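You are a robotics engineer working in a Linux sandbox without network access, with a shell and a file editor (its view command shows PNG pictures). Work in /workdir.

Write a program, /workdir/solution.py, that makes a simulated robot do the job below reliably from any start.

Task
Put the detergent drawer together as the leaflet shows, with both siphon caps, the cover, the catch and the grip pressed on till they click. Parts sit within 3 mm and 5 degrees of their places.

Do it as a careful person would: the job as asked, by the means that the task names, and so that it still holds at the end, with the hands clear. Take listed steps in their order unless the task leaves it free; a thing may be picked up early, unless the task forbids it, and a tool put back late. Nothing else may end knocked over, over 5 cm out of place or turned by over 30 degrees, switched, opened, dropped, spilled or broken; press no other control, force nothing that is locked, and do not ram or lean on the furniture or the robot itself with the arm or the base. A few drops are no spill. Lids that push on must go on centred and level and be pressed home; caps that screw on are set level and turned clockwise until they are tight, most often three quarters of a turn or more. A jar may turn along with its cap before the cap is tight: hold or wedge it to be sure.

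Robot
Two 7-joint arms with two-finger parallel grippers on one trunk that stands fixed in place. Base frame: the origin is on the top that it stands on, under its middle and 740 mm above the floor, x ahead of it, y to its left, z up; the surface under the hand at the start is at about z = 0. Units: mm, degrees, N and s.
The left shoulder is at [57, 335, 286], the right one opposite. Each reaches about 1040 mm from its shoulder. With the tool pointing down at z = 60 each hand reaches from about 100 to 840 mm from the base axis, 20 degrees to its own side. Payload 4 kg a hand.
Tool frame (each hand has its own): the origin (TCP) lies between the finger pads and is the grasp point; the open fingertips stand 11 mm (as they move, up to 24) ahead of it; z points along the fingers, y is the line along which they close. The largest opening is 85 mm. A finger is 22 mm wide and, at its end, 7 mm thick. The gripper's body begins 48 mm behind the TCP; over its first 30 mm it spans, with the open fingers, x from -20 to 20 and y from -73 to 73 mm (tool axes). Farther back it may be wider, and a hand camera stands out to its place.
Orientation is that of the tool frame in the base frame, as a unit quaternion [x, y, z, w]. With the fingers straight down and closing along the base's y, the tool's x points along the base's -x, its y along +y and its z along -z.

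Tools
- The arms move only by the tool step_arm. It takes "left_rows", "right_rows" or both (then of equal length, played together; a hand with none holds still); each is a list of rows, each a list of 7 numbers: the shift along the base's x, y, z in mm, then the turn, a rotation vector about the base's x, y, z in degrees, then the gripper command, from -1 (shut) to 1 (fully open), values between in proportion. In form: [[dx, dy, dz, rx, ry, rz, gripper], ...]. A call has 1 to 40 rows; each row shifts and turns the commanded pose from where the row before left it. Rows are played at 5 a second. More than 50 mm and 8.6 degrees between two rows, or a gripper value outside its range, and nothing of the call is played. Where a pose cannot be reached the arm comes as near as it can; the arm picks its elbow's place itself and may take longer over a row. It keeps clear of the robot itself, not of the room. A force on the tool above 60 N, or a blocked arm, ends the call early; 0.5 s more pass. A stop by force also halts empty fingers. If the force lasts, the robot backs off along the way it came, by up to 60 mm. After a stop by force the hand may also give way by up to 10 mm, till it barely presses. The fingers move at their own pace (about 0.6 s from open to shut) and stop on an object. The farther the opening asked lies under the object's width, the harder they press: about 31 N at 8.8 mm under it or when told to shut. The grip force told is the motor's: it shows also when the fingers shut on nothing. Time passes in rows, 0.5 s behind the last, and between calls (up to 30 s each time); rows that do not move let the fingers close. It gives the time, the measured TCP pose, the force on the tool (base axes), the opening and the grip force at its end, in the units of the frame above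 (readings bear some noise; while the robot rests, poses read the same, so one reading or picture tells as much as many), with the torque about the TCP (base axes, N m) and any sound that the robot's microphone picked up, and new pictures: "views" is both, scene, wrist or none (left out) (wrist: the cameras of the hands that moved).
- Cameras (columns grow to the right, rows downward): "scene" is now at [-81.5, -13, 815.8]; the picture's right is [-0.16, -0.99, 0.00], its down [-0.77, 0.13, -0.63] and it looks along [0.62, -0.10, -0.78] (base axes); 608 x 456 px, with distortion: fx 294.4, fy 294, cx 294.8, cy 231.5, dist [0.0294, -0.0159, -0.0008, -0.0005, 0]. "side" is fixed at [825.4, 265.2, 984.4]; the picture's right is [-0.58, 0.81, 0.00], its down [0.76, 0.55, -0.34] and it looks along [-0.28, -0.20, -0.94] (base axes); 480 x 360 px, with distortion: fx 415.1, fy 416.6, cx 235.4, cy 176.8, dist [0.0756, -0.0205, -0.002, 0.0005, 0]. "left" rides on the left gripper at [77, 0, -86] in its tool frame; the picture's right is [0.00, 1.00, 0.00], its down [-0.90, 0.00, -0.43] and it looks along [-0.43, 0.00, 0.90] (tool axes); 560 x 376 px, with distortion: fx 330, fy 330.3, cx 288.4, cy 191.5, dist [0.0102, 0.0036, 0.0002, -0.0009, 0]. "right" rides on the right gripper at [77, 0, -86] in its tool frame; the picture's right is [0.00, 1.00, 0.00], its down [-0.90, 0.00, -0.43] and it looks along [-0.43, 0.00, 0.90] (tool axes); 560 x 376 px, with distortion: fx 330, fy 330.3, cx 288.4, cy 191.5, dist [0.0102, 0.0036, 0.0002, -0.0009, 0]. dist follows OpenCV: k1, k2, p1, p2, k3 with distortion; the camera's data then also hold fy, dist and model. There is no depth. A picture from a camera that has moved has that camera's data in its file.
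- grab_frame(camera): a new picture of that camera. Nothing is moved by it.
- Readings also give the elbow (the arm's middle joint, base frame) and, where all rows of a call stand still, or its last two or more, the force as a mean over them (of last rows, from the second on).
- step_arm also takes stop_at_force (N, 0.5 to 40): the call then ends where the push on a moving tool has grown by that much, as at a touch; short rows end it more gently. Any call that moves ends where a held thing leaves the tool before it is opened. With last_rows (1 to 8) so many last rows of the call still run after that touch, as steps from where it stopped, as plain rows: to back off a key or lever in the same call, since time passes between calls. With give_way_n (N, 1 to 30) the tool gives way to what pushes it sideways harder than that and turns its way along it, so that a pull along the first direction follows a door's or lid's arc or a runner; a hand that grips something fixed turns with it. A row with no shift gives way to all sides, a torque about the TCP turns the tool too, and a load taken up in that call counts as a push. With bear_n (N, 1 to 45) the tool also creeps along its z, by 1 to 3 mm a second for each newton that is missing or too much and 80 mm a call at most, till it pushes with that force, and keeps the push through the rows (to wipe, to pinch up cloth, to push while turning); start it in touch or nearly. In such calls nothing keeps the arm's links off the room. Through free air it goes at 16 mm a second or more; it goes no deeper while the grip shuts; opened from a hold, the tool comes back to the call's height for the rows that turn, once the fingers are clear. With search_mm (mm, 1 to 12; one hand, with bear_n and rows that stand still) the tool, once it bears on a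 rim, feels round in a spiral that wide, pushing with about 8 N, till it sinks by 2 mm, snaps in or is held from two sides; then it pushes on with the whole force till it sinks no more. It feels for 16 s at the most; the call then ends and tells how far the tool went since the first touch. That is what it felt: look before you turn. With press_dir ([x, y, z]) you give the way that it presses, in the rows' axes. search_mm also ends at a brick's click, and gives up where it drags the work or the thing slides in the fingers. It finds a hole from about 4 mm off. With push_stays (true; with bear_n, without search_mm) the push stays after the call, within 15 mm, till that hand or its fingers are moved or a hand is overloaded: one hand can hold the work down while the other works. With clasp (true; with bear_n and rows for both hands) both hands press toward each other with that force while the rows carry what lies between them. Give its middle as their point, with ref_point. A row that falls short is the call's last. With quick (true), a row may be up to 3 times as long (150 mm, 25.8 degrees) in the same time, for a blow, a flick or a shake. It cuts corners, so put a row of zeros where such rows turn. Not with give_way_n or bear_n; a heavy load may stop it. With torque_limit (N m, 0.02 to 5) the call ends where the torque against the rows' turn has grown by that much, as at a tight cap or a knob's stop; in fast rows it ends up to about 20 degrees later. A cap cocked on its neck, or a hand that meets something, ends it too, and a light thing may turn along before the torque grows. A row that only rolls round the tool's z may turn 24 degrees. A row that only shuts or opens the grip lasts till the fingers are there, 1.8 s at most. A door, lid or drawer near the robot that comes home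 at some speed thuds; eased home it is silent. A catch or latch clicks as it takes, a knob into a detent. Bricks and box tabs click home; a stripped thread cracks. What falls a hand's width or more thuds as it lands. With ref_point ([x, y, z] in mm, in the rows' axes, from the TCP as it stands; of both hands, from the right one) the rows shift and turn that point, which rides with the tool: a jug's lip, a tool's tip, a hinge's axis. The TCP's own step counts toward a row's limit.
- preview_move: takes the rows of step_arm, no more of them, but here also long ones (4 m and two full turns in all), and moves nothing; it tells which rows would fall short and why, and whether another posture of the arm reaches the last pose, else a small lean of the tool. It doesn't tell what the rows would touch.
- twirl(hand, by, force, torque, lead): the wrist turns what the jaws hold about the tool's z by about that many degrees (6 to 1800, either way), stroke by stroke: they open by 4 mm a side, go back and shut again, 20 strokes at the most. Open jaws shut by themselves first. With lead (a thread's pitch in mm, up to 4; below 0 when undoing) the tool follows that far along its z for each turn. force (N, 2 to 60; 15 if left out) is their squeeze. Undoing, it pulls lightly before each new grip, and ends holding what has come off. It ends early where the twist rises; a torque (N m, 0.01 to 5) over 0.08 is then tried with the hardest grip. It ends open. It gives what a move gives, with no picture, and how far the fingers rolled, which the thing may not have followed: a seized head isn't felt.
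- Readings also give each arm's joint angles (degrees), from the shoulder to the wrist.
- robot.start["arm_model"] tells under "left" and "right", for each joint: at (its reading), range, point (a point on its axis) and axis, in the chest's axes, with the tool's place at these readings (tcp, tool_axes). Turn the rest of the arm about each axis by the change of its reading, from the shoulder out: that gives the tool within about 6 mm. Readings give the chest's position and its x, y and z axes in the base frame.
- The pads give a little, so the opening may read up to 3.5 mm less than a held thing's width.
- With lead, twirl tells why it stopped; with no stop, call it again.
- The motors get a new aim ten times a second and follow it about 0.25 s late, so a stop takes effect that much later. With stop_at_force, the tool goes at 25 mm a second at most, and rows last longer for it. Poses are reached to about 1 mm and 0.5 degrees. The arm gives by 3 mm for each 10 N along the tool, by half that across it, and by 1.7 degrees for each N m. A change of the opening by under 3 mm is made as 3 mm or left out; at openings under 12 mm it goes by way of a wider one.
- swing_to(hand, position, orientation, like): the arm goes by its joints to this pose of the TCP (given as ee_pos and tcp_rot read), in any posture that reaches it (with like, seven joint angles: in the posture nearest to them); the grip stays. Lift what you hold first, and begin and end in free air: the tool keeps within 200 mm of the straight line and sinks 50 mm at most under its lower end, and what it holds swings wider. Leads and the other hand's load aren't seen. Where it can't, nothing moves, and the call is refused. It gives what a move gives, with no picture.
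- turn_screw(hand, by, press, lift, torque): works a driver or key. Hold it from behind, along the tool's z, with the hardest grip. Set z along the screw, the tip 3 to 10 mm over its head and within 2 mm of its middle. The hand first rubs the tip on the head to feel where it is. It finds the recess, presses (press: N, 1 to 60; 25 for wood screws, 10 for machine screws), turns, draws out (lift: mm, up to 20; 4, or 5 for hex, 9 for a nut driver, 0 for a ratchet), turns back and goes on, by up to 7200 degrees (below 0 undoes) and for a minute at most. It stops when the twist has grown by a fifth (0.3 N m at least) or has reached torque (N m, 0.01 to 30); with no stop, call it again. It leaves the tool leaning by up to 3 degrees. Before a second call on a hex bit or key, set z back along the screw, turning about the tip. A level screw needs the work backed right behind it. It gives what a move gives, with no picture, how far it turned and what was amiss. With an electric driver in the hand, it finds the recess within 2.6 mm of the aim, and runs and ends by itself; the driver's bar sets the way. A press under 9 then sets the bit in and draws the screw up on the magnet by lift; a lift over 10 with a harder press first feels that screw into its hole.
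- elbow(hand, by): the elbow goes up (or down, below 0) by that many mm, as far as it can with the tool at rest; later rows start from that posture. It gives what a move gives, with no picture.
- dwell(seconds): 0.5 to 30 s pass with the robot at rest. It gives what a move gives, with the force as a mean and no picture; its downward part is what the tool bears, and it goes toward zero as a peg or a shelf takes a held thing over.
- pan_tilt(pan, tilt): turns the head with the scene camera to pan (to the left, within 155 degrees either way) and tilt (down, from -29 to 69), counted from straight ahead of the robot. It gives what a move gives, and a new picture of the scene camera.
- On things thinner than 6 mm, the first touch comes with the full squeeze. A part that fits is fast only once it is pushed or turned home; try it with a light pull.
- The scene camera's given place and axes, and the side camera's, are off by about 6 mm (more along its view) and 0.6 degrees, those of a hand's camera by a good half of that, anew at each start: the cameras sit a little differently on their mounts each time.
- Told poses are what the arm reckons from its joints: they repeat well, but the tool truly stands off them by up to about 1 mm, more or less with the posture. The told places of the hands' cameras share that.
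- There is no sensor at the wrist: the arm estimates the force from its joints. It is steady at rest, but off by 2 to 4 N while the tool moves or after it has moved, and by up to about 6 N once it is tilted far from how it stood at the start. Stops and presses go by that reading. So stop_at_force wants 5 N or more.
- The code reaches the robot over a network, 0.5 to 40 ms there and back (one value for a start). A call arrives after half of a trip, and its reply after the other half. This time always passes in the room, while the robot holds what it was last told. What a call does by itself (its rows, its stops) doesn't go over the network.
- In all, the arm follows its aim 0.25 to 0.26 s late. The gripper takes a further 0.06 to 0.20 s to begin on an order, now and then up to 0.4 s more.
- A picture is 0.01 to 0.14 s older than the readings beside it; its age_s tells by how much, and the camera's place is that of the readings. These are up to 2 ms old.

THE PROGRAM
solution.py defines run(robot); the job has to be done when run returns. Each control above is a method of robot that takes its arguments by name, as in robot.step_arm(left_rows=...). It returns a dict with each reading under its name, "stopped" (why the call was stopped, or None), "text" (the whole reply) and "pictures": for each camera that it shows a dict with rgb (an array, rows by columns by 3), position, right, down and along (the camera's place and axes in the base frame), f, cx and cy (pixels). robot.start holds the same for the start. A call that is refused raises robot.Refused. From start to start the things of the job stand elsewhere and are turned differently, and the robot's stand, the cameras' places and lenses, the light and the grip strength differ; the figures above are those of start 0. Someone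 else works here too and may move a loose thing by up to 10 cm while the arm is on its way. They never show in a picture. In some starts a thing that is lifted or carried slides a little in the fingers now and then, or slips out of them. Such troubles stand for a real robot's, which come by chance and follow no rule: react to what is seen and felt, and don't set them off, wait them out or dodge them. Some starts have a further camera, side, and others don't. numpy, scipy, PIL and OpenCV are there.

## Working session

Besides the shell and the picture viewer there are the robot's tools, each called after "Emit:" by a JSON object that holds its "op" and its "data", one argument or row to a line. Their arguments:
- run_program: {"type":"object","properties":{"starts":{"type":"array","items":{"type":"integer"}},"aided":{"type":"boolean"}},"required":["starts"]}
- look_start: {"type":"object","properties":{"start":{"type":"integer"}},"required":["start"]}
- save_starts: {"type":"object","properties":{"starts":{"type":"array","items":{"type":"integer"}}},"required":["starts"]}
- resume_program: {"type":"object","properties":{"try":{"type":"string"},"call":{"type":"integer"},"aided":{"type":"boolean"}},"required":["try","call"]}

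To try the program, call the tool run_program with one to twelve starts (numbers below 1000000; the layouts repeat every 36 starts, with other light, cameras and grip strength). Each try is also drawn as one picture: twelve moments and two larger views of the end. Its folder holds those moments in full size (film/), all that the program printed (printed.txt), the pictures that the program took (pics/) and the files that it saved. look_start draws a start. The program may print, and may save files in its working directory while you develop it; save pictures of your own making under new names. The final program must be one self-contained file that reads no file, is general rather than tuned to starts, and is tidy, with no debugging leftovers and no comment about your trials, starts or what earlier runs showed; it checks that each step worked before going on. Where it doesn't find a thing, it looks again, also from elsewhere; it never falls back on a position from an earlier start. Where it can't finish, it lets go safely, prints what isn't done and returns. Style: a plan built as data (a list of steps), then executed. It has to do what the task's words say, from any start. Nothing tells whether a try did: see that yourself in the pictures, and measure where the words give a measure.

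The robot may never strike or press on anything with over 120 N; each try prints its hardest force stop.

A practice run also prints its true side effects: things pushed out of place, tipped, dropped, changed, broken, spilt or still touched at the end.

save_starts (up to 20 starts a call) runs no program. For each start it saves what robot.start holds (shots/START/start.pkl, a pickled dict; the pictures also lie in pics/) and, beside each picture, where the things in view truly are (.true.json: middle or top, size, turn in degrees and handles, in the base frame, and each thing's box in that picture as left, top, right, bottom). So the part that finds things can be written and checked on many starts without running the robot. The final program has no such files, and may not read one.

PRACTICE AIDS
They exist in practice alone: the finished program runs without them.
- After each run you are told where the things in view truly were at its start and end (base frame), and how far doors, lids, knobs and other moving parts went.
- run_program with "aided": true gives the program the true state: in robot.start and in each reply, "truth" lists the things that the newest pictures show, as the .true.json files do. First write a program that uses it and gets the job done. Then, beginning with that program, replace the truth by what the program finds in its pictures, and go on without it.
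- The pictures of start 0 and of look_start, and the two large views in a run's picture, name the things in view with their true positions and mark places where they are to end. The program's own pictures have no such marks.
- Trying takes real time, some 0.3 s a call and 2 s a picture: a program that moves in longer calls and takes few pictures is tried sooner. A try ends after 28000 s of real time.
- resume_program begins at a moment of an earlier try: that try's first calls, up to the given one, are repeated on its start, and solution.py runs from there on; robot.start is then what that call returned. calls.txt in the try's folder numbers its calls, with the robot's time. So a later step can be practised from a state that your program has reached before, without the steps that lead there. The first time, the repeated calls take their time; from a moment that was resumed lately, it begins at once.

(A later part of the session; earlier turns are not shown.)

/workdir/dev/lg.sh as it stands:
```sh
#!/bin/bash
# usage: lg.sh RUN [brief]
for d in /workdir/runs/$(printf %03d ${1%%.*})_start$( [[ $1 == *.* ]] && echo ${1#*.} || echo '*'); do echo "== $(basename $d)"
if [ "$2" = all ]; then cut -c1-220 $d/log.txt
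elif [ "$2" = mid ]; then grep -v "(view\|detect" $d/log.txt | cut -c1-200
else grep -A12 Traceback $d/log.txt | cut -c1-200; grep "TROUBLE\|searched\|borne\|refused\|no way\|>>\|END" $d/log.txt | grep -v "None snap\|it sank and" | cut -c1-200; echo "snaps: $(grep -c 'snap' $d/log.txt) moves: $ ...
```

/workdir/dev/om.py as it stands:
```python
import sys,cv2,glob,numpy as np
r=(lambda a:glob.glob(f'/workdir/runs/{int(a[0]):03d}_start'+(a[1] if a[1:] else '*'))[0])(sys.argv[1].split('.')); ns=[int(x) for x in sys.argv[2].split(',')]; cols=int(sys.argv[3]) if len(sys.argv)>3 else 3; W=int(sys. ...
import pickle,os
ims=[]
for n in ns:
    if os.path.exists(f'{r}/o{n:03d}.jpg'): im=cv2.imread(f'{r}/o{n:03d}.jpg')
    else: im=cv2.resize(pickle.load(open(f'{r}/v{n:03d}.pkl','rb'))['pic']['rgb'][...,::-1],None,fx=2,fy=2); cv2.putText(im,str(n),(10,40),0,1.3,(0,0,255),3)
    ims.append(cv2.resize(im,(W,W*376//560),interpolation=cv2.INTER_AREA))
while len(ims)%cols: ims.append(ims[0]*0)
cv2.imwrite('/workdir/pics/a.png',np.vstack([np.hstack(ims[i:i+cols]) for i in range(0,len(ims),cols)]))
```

```bash
cd /workdir && for s in 68 70 67; do echo == $s; dev/lg.sh 29.$s mid | sed -n '/MOVE release/,$p' | grep -v "no way\|measure\|off \|TRUE [0-9]" | cut -c1-165 | head -48; done; dev/lg.sh 29 mid | grep "forced\|==" | head -20
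```

```text
== 68
[175 331s] MOVE release catch right 0 0 23.7 37.7 False True [380.84 201.86  40.78]
[180 342s] sight release catch 0.86 274 [0.72 1.14 0.  ] [-0.1   0.11  0.  ]
[180 342s] hole 0.01
[184 347s] gripped 24.1 23.7 [ 0.2   0.04 -0.42] [ 0.4  1.1 -0.5]
[189 352s] DROP release catch [276.75  35.71  87.  ]
[191 354s] TROUBLE the release catch was dropped for a test
[198 367s] sight release catch 0.57 208 [ 0.56 -0.28 -0.02] [ 0.01  0.07 -2.96]
[198 367s] TROUBLE the release catch is not where it was
[213 390s] tumbled [(0.64, 141, array([290., 100.,  12.]), 1), (0.63, 136, array([290., 100.,  12.]), 1), (0.62, 128, array([290., 100.,  13.]), 3)]
[213 390s]    TRUE release catch [290.0, 99.0, 10.0] 180 122.0
[213 390s] MOVE release catch right 7 7 23.7 37.7 False True [381.08 202.05  40.84]
[218 410s] sight release catch 0.55 240 [-0.71  0.64  0.08] [-0.03 -0.1   0.  ]
[218 410s] TROUBLE the release catch is not where it was
[232 440s] tumbled [(0.64, 143, array([290., 100.,  13.]), 2), (0.65, 146, array([290., 100.,  13.]), 1), (0.61, 114, array([290., 101.,  14.]), 22)]
[232 440s]    TRUE release catch [290.0, 99.0, 10.0] 180 122.0
[232 440s] MOVE release catch right 8 7 23.7 37.7 False True [381.17 202.43  40.47]
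[236 455s] sight release catch 0.58 236 [-0.78 -0.07  0.08] [-0.04 -0.1   0.  ]
[236 455s] TROUBLE the release catch is not where it was
[250 484s] tumbled [(0.61, 119, array([290., 100.,  12.]), 7), (0.6, 111, array([290., 100.,  12.]), 7), (0.61, 113, array([289., 101.,  14.]), 23)]
[250 484s]    TRUE release catch [290.0, 99.0, 10.0] 180 122.0
[250 484s] MOVE release catch right 8 7 23.7 37.7 False True [381.06 202.41  40.42]
[255 503s] sight release catch 0.62 242 [ 1.08 -0.19  0.13] [ 0.01  0.07 -0.  ]
[255 503s] hole 0.61
[255 503s] TROUBLE the release catch lies otherwise than planned
[256 505s] MOVE release catch right 30 60 23.7 37.7 False False [313.71 297.82  11.86]
[259 529s] sight release catch 0.81 218 [-2.37  1.03  0.08] [-0.01 -0.06  0.  ]
[259 529s] hole 0.76
[263 534s] gripped 22.4 23.7 [-0.63  0.37 -0.3 ] [-0.6  0.5 -0.9]
[268 539s] DROP release catch [295.02 110.22  84.46]
[270 541s] TROUBLE the release catch was dropped for a test
[278 552s] MOVE release catch right 0 0 23.7 37.7 False True [381.06 202.41  40.42]
[282 559s] sight release catch 0.62 270 [ 0.05 -1.07  0.13] [ 0.02 -0.14  0.  ]
[282 559s] hole 0.78
[282 559s] TROUBLE the release catch lies otherwise than planned
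[282 559s] MOVE release catch right 30 60 23.7 37.7 False False [504.54  45.7   11.86]
[285 594s] sight release catch 0.65 214 [ 1.71  1.54 -0.1 ] [ 0.09 -0.01  0.  ]
[285 594s] hole 0.77
[289 600s] gripped 24.1 23.7 [0.22 0.15 0.05] [ 0.5  1.  -1.1]
[294 604s] DROP release catch [267.93 128.94  79.86]
[296 607s] TROUBLE the release catch was dropped for a test
[299 610s] MOVE release catch right 0 0 23.7 37.7 False True [381.06 202.41  40.42]
[304 619s] sight release catch 0.6 270 [0.05 0.9  0.13] [ 0.02 -0.15 -0.  ]
[304 619s] TROUBLE the release catch is not where it was
[305 623s] END cpu 167.7 pics 67
== 70
[173 330s] MOVE release catch left 0 0 23.7 37.7 False True [331.62 495.86  38.93]
[178 344s] sight release catch 0.88 285 [1.14 1.4  0.08] [-0.12  0.13  0.  ]
[178 344s] hole 0.02
[182 349s] gripped 23.9 23.7 [-0.31  0.53  0.04] [-0.5  1.   1.4]
[188 356s] DROP release catch [362.28 325.45 122.9 ]
[189 357s]   >> step_arm None thud
[190 358s] TROUBLE the release catch was dropped for a test
[201 372s] sight release catch 0.45 222 [-0.84 -1.03 -0.04] [ 0.    0.02 -9.91]
[201 372s] TROUBLE the release catch is not where it was
[220 421s] tumbled [(0.92, 341, array([357., 326.,  13.]), 27), (0.91, 332, array([357., 326.,  13.]), 27), (0.92, 342, array([357., 326.,  13.]), 27)]
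[220 421s]    TRUE release catch [357.0, 326.0, 14.0] 28 101.0
[220 421s] MOVE release catch left 12 26 24.25 38.25 True False [424.26 424.26   0.  ]
[226 460s] gripped 23.9 24.25 [ 0.7  -0.04 -0.33] [-0.8  1.5  0. ]
[233 470s] DROP release catch [413.75 401.54  85.39]
[235 472s] TROUBLE the release catch was dropped for a test
[242 482s] MOVE release catch left 0 0 23.7 37.7 False True [332.82 496.61  38.86]
[246 487s] sight release catch 0.54 283 [-1.52 -0.68  0.1 ] [-0.07 -0.07  0.  ]
[246 487s] TROUBLE the release catch is not where it was
[262 513s] tumbled [(0.59, 105, array([403., 487.,  14.]), 24), (0.63, 140, array([404., 486.,  12.]), 1), (0.59, 106, array([405., 486.,  14.]), 23)]
[262 513s] MOVE release catch left 0 0 23.7 37.7 False True [332.76 496.45  38.94]
[266 525s] sight release catch 0.58 283 [-0.82  0.36  0.09] [ 0.01 -0.09 -0.  ]
[266 525s] TROUBLE the release catch is not where it was
[281 550s] tumbled [(0.62, 131, array([404., 486.,  13.]), 1), (0.59, 103, array([405., 486.,  14.]), 22), (0.59, 103, array([405., 486.,  14.]), 21)]
[281 550s] MOVE release catch left 0 0 23.7 37.7 False True [332.53 496.39  38.94]
[285 566s] sight release catch 0.55 283 [-0.86  0.18  0.1 ] [ 0.01 -0.11 -0.  ]
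[285 566s] TROUBLE the release catch is not where it was
[300 595s] tumbled [(0.61, 115, array([405., 486.,  14.]), 23), (0.61, 124, array([404., 486.,  13.]), 5), (0.62, 130, array([404., 486.,  12.]), 1)]
[300 595s] MOVE release catch left 0 0 23.7 37.7 False True [332.64 496.52  39.03]
[304 611s] sight release catch 0.6 283 [-1.15  0.01  0.11] [-0.   -0.12 -0.  ]
[304 611s] hole 0.87
[304 611s] TROUBLE the release catch lies otherwise than planned
[304 611s] MOVE release catch left 37 52 23.7 37.7 False False [432.92 489.97  11.86]
[308 636s] sight release catch 0.74 221 [3.77 0.14 0.13] [-0.03  0.16  0.  ]
[312 641s] gripped 22.3 23.7 [-0.66  0.24 -0.17] [-0.3  0.8  0.2]
[318 653s] DROP release catch [420.04 493.61  86.25]
[320 656s] TROUBLE the release catch was dropped for a test
[332 673s] sight release catch 0.85 278 [ 0.84  0.25 -0.37] [0.03 0.15 0.59]
[332 673s] hole 0.68
[332 673s] MOVE release catch left 45 45 23.7 37.7 False True [332.64 496.52  39.03]
[339 687s] sight release catch 0.67 209 [ 0.66 -0.9  -0.04] [-0.02 -0.09 -0.26]
[343 692s] gripped 23.2 23.7 [-0.71 -0.2  -0.2 ] [-0.2  1.5  0.4]
[356 707s] in hand 0.98 177 23.2 [-3.32 -0.    4.75] [ 0.   0.2 -0. ]
[359 710s] in hand 0.89 177 23.2 [-3.53  0.01  5.05] [-0.01  0.09  0.  ]
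[361 715s] pushed [-0.06  0.96 10.16] [-0.5  1.6  0.9] 1 None
[362 723s] searched [-1.06  5.86  0.26] [-0.5  0.6  0.8] 1
[375 742s] check 0.4 269 [ 0.24 -0.39  0.03] [-0.05 -0.   -0.01]
[379 749s] check 0.51 224 [-1.12 -1.63 -0.02] [-0.13 -0.11  0.  ]
[389 766s] check 0.27 268 [ 1.87 -0.69  0.05] [-0.3  -0.03 -0.02]
== 67
[166 322s] MOVE release catch right 15 15 23.7 37.7 False True [548.07 237.87  39.11]
[172 340s] sight release catch 0.85 241 [-0.73 -0.81 -0.13] [ 0.2   0.17 -0.  ]
[172 340s] hole 0.01
[176 345s] gripped 23.2 23.7 [ 0.02 -0.78  0.03] [-0.6  1.2 -1.4]
[178 347s] TROUBLE the release catch has left the fingers
[191 365s] sight release catch 0.87 273 [-0.21  0.09 -0.27] [-0.05  0.05  1.95]
[191 365s] hole 0.65
[191 365s] MOVE release catch left 30 60 23.7 37.7 False False [448.46 178.92   0.  ]
[197 385s] sight release catch 0.89 243 [-0.06  0.13 -0.15] [ 0.11 -0.11 -1.35]
[197 385s] hole 0.01
[201 390s] gripped 23.2 23.7 [ 0.39 -0.44  0.16] [-3.5  0.1 -1.5]
[206 395s] DROP release catch [496.58   1.29  83.85]
[208 398s] TROUBLE the release catch was dropped for a test
[216 407s] MOVE release catch left 0 0 23.7 37.7 False True [548.07 237.87  39.11]
[220 415s] sight release catch 0.92 283 [ 0.02 -0.23  0.09] [0.14 0.03 0.  ]
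[220 415s] hole 0.0
[224 420s] gripped 23.6 23.7 [-0.07 -0.2  -0.73] [-0.9  0.8  0.3]
[229 424s] DROP release catch [568.03  43.64  87.  ]
[231 427s] TROUBLE the release catch was dropped for a test
[234 430s] MOVE release catch left 0 0 23.7 37.7 False True [548.07 237.87  39.11]
[238 436s] sight release catch 0.91 283 [0.21 0.07 0.17] [0.12 0.03 0.  ]
[238 436s] hole 0.01
[242 440s] gripped 23.6 23.7 [-0.46  0.53 -0.2 ] [-1.1  0.3 -1.9]
[247 445s] DROP release catch [581.43  58.46  88.93]
[249 448s] TROUBLE the release catch was dropped for a test
[268 479s] tumbled [(0.62, 126, array([588.,  91.,  16.]), 4), (0.62, 116, array([588.,  90.,  17.]), 16), (0.61, 113, array([588.,  90.,  17.]), 14)]
[268 479s]    TRUE release catch [588.0, 91.0, 14.0] 180 -176.0
[268 479s] MOVE release catch left 6 5 23.73 30.73 True False [448.89 128.92   0.  ]
[275 516s] gripped 23.6 23.73 [-0.18 -0.32  0.3 ] [-1.   0.1  0. ]
[287 543s] in hand 0.47 302 23.6 [-0.07  0.22 -0.1 ] [-0.1  -0.08  0.04]
[290 545s] in hand 0.46 302 23.6 [-0.09  0.21 -0.08] [-0.11 -0.1   0.03]
[293 550s] set down [ 0.9  -0.5   2.43] [-1.1  0.8  0.9]
[315 581s] tumbled [(0.62, 131, array([451., 129.,  13.]), 4), (0.61, 124, array([451., 129.,  13.]), 4), (0.61, 126, array([451., 129.,  13.]), 4)]
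[315 581s] MOVE release catch left 0 0 23.7 37.7 False True [547.74 239.66  40.16]
[321 608s] sight release catch 0.56 283 [ 0.77 -0.26  0.12] [ 0.04  0.13 -0.  ]
[321 608s] TROUBLE the release catch is not where it was
[335 632s] tumbled [(0.89, 251, array([451., 129.,   9.]), 179), (0.61, 116, array([450., 130.,  14.]), 23), (0.62, 127, array([450., 130.,  14.]), 22)]
[335 632s] MOVE release catch left 2 2 23.85 37.85 True False [448.7 128.9  20.2]
[341 672s] gripped 23.9 23.85 [-0.4  -0.62 -0.52] [-0.3  0.8 -1.9]
[350 687s] in hand 1.0 235 23.9 [-0.49  0.01  0.12] [-0.04 -0.16 -0.  ]
[353 693s] set down [ 0.09  0.01 -1.07] [-1.4 -0.4  0.7]
[373 723s] tumbled [(0.9, 255, array([449., 128.,   9.]), 179), (0.91, 261, array([449., 128.,   9.]), 179), (0.9, 253, array([449., 128.,   9.]), 179)]
[373 723s] MOVE release catch left 29 63 23.97 37.97 True False [443.89 137.58  11.86]
[379 755s] gripped 23.6 23.97 [-0.74  0.08 -0.06] [ 1.   1.5 -0.5]
[390 775s] in hand 0.87 204 23.6 [-3.29 -0.02  3.95] [ 0.04 -1.42 -0.01]
[393 781s] set down [-0.4  -0.39 -3.29] [-0.2  0.   1.8]
[404 803s] sight release catch 0.9 276 [-0.52 -0.2  -0.01] [0.11 0.07 0.93]
[404 803s] hole 0.62
== 029_start10
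[53 114s] forced search 2 [548.51  44.66  82.52]
[71 137s] forced search 3 [432.17 160.49  25.69]
[90 161s] forced search 4 [535.  25.   0.]
== 029_start67
[52 118s] forced search 2 [608.54  -8.62  83.4 ]
[70 141s] forced search 3 [575.45 180.28  25.73]
[88 162s] forced search 4 [565.   0.   0.]
== 029_start68
[65 153s] forced search 2 [531.84 -24.46  95.74]
[83 174s] forced search 3 [393.94 138.1   25.63]
[101 197s] forced search 4 [565. -30.   0.]
== 029_start69
[57 139s] forced search 2 [650.17  19.41  94.59]
[75 161s] forced search 3 [521.98 154.55  25.55]
[93 183s] forced search 4 [650.  20.   0.]
== 029_start70
[54 117s] forced search 2 [502.92 434.12  93.53]
[73 144s] forced search 3 [269.76 504.64  25.37]
[92 173s] forced search 4 [490. 555.   0.]
```

```bash
cd /workdir && dev/lg.sh 29.70 all | sed -n '/^\[320 /,/^\[375 /p' | grep -v "no way\|measure\|off \|detect" | cut -c1-165 | head -48; echo; dev/lg.sh 29.67 all | sed -n '/^\[373 /,$p' | grep -v "no way\|measure\|off \|detect" | cut -c1-165 | head -60
```

```text
[320 656s] TROUBLE the release catch was dropped for a test
[323 659s]   (view 71 )
[327 663s]   (view 72 )
[332 673s] sight release catch 0.85 278 [ 0.84  0.25 -0.37] [0.03 0.15 0.59]
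[332 673s]   (view 73 )
[332 673s] hole 0.68
[332 673s] MOVE release catch left 45 45 23.7 37.7 False True [332.64 496.52  39.03]
[339 687s] sight release catch 0.67 209 [ 0.66 -0.9  -0.04] [-0.02 -0.09 -0.26]
[339 687s]   (view 74 )
[343 692s] gripped 23.2 23.7 [-0.71 -0.2  -0.2 ] [-0.2  1.5  0.4]
[347 695s]    TRUE 75 release catch tool [-0.13 -0.15 -0.06] world [-0.09  0.18 -0.05] tilt 91 90 down [-0.71 -0.    0.71]
[356 707s]    TRUE 76 release catch tool [-0.83  0.45 -0.62] world [0.45 0.14 1.02] tilt 1 0 down [ 0.7  -0.01  0.71]
[356 707s] in hand 0.98 177 23.2 [-3.32 -0.    4.75] [ 0.   0.2 -0. ]
[356 707s]   (view 76 )
[359 710s]    TRUE 77 release catch tool [-0.14 -0.08 -1.17] world [-0.49  0.55  0.92] tilt 0 0 down [0.71 0.   0.71]
[359 710s] in hand 0.89 177 23.2 [-3.53  0.01  5.05] [-0.01  0.09  0.  ]
[359 710s]   (view 77 )
[361 715s] pushed [-0.06  0.96 10.16] [-0.5  1.6  0.9] 1 None
[362 723s] searched [-1.06  5.86  0.26] [-0.5  0.6  0.8] 1
[369 732s]   (view 78 )

[373 723s]   (view 81 )
[373 723s]   (view 78 79 80 81 )
[373 723s] tumbled [(0.9, 255, array([449., 128.,   9.]), 179), (0.91, 261, array([449., 128.,   9.]), 179), (0.9, 253, array([449., 128.,   9.]), 179)]
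[373 723s]   (view 78 79 80 81 )
[373 723s] MOVE release catch left 29 63 23.97 37.97 True False [443.89 137.58  11.86]
[379 755s] gripped 23.6 23.97 [-0.74  0.08 -0.06] [ 1.   1.5 -0.5]
[382 757s]    TRUE 82 release catch tool [-0.18  0.19 -1.14] world [-0.06  0.43  1.08] tilt 180 179 down [ 0.49 -0.02  0.87]
[382 757s]   (view 82 )
[385 762s]    TRUE 83 release catch tool [ 0.    0.   -0.67] world [-0.18  0.28  0.58] tilt 180 179 down [ 0.49 -0.02  0.87]
[390 775s]    TRUE 84 release catch tool [-0.14  0.47 -0.34] world [-0.56  0.1   0.2 ] tilt 90 90 down [-0.82 -0.34  0.46]
[390 775s] in hand 0.87 204 23.6 [-3.29 -0.02  3.95] [ 0.04 -1.42 -0.01]
[393 781s] set down [-0.4  -0.39 -3.29] [-0.2  0.   1.8]
[397 785s]   (view 85 )
[404 803s] sight release catch 0.9 276 [-0.52 -0.2  -0.01] [0.11 0.07 0.93]
[404 803s]   (view 86 )
[404 803s] hole 0.62
[404 803s] MOVE release catch left 40 52 23.7 37.7 False True [549.42 239.08  39.75]
[411 817s] sight release catch 0.68 198 [-0.49  1.32 -0.05] [-0.01 -0.01 -1.17]
[411 817s]   (view 87 )
[415 821s] gripped 23.6 23.7 [-0.23  0.11 -0.14] [ 0.5  0.  -1.1]
[419 825s]    TRUE 88 release catch tool [-0.38 -0.24 -0.47] world [ 0.07 -0.64  0.07] tilt 90 90 down [-0.59 -0.26  0.77]
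[425 834s]    TRUE 89 release catch tool [-0.35  0.4   1.15] world [-0.32 -1.15 -0.43] tilt 0 0 down [ 0.79 -0.01  0.61]
[425 834s] in hand 0.94 129 23.2 [-4.25 -0.03  6.54] [ 0.09  1.42 -0.11]
[425 834s]   (view 89 )
[428 838s]    TRUE 90 release catch tool [-0.69  0.16  1.04] world [-0.59 -1.11 -0.06] tilt 1 1 down [ 0.81 -0.01  0.59]
[428 838s] in hand 0.99 129 23.2 [-4.28  0.03  6.81] [ 0.09  1.36 -0.15]
[428 838s]   (view 90 )
[430 843s] pushed [ 0.2   0.5  10.88] [-4.2  0.4  0.7] 1 None
[431 855s] searched [-1.5   4.8  -1.12] [-3.4  0.4  1.4] 1
[438 864s]   (view 91 )
[444 874s]   (view 92 )
[444 874s] check 0.37 267 [ 0.71  0.8  -0.  ] [-0.07 -0.08 -0.01]
[444 874s]   (view 92 )
[448 881s]   (view 93 )
[448 881s] check 0.53 223 [-1.    2.11 -0.01] [ 0.05 -0.1   0.  ]
[448 881s]   (view 93 )
[452 887s]   (view 94 )
[458 897s]   (view 95 )
[458 897s] check 0.44 267 [-0.55  1.78  0.05] [0.07 0.17 0.01]
[458 897s]   (view 95 )
[462 904s]   (view 96 )
[462 904s] check 0.4 223 [ 0.39  1.22 -0.02] [-0.05 -0.07  0.  ]
[462 904s]   (view 96 )
[462 904s] TROUBLE the release catch is not home
[465 906s]   (view 97 )
[469 915s]   (view 98 )
[472 920s]   (view 99 )
[476 925s]   (view 100 )
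[476 925s]   (view 97 98 99 100 )
[476 925s] tumbled [(0.89, 209, array([535., 250.,  16.]), 89), (0.63, 84, array([534., 247.,  18.]), 103), (0.64, 88, array([534., 248.,  18.]), 102)]
[476 925s]    TRUE release catch [535.0, 250.0, 16.0] 90 9.0
[476 925s]   (view 97 98 99 100 )
[476 925s] TROUBLE the release catch cannot be gripped as it lies
[479 950s]   (view 101 )
[483 955s]   (view 102 )
[487 962s]   (view 103 )
[491 967s]   (view 104 )
[491 967s]   (view 101 102 103 104 )
[491 967s] tumbled [(0.87, 177, array([535., 250.,  15.]), 92), (0.86, 174, array([535., 250.,  16.]), 92), (0.84, 166, array([535., 250.,  16.]), 92)]
[491 967s]    TRUE release catch [535.0, 250.0, 16.0] 90 9.0
```

```bash
cd /workdir && cat dev/dbg.py; python dev/om.py 29.70 75,76,77,78 2 700
```

```text
import pickle, time, traceback
np.set_printoptions(precision=2, suppress=True, linewidth=220)
_D = dict(calls=0, pics=0, clock=0, n=0, views=[])
def note(*a):
    with open('log.txt', 'a') as f:
        print(f"[{_D['calls']} {_D['clock']:.0f}s]", *[round(float(x), 2) if isinstance(x, (float, np.floating)) else x for x in a], file=f)
def trace(tool, reply):
    _D['calls'] += 1; _D['clock'] = reply['clock']
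    st = reply['stopped']
    if reply.get('heard') or (st and 'changed by as much' not in str(st)): note('  >>', tool, st, reply.get('heard'))
def record(view, arm):
    view.number = _D['pics']; _D['pics'] += 1
    if view.number > 1: _D['calls'] += 1
    pickle.dump(dict(pic=view.lens, camera=arm.camera, table=arm.table, opening=arm.opening, arm=arm.name, tool=arm.tool, truth=_D.get('truth'), taken=arm.hold and arm.hold.taken, held=arm.hold and arm.hold.settled, load=arm.hold and arm.hold.thing.name), open(f'v{view.number:03d}.pkl', 'wb'))
    if arm.hold and _D.get('truth'):
        th = arm.hold.thing; c = apply(arm.tool @ arm.hold.taken, th.kind.shape.middle)
        t = min(_D['truth'], key=lambda t: norm(np.subtract(t.get('centre', (9e3, 0, 0)), c)))
        note('   TRUE', view.number, t['name'], 'tool', (np.array(t['centre']) - c) @ arm.tool[:3, :3], 'world', np.array(t['centre']) - c, 'tilt', t['tilt'], round(angle((arm.tool @ arm.hold.taken)[:3, 2], (0, 0, 1))), 'down', -arm.tool[2, :3])
def tell(thing, target, room):
    pickle.dump(dict(name=thing.name, pose=thing.pose, target=target, things=[(t.name, t.pose) for t in room.things], last=_D['pics']), open(f"tumbled{_D['pics']:03d}.pkl", 'wb'))
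    for t in _D.get('truth') or []:
        if thing.name.split()[-1] in t['name'] and 'centre' in t: note('   TRUE', t['name'], t['centre'], t['tilt'], t['yaw'])
class Spy:
    def __init__(self, robot): self._r = robot
    def __getattr__(self, n): return getattr(self._r, n)
    def grab_frame(self, **k):
        r = self._r.grab_frame(**k); t = r.get('truth'); _D['truth'] = t['things'] if isinstance(t, dict) else t; return r
def overlay(views, items, room=None):
    for view in views:
        f = 2; im = cv2.resize(np.asarray(view.lens['rgb'])[..., ::-1], None, fx=f, fy=f, interpolation=cv2.INTER_CUBIC)
        for sh, T in items:
            idx = sh.seen_from(apply(inverse(T), view.eye))
            if len(idx):
                for u, v in ((view.pixels(apply(T, sh.points[idx])) + .5) * f - .5).clip(-100, 5000): cv2.circle(im, (int(u * 16), int(v * 16)), 14, (0, 255, 255), -1, cv2.LINE_AA, 4)
        cv2.putText(im, str(view.number), (10, 40), 0, 1.3, (0, 0, 255), 3)
        cv2.imwrite(f'o{view.number:03d}.jpg', im, [1, 88])
    note('  (view', *[v.number for v in views], ')')
    if room is not None: pickle.dump((room.from_clutter.astype('f2'), [(t.name, t.pose) for t in room.things], room.walls), open('room.pkl', 'wb'))
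_run = run
def run(robot):
    t = time.process_time()
    try: _run(Spy(robot))
    except Exception: note(traceback.format_exc()); raise
    finally: note('END cpu', time.process_time() - t, 'pics', _D['pics'])
```

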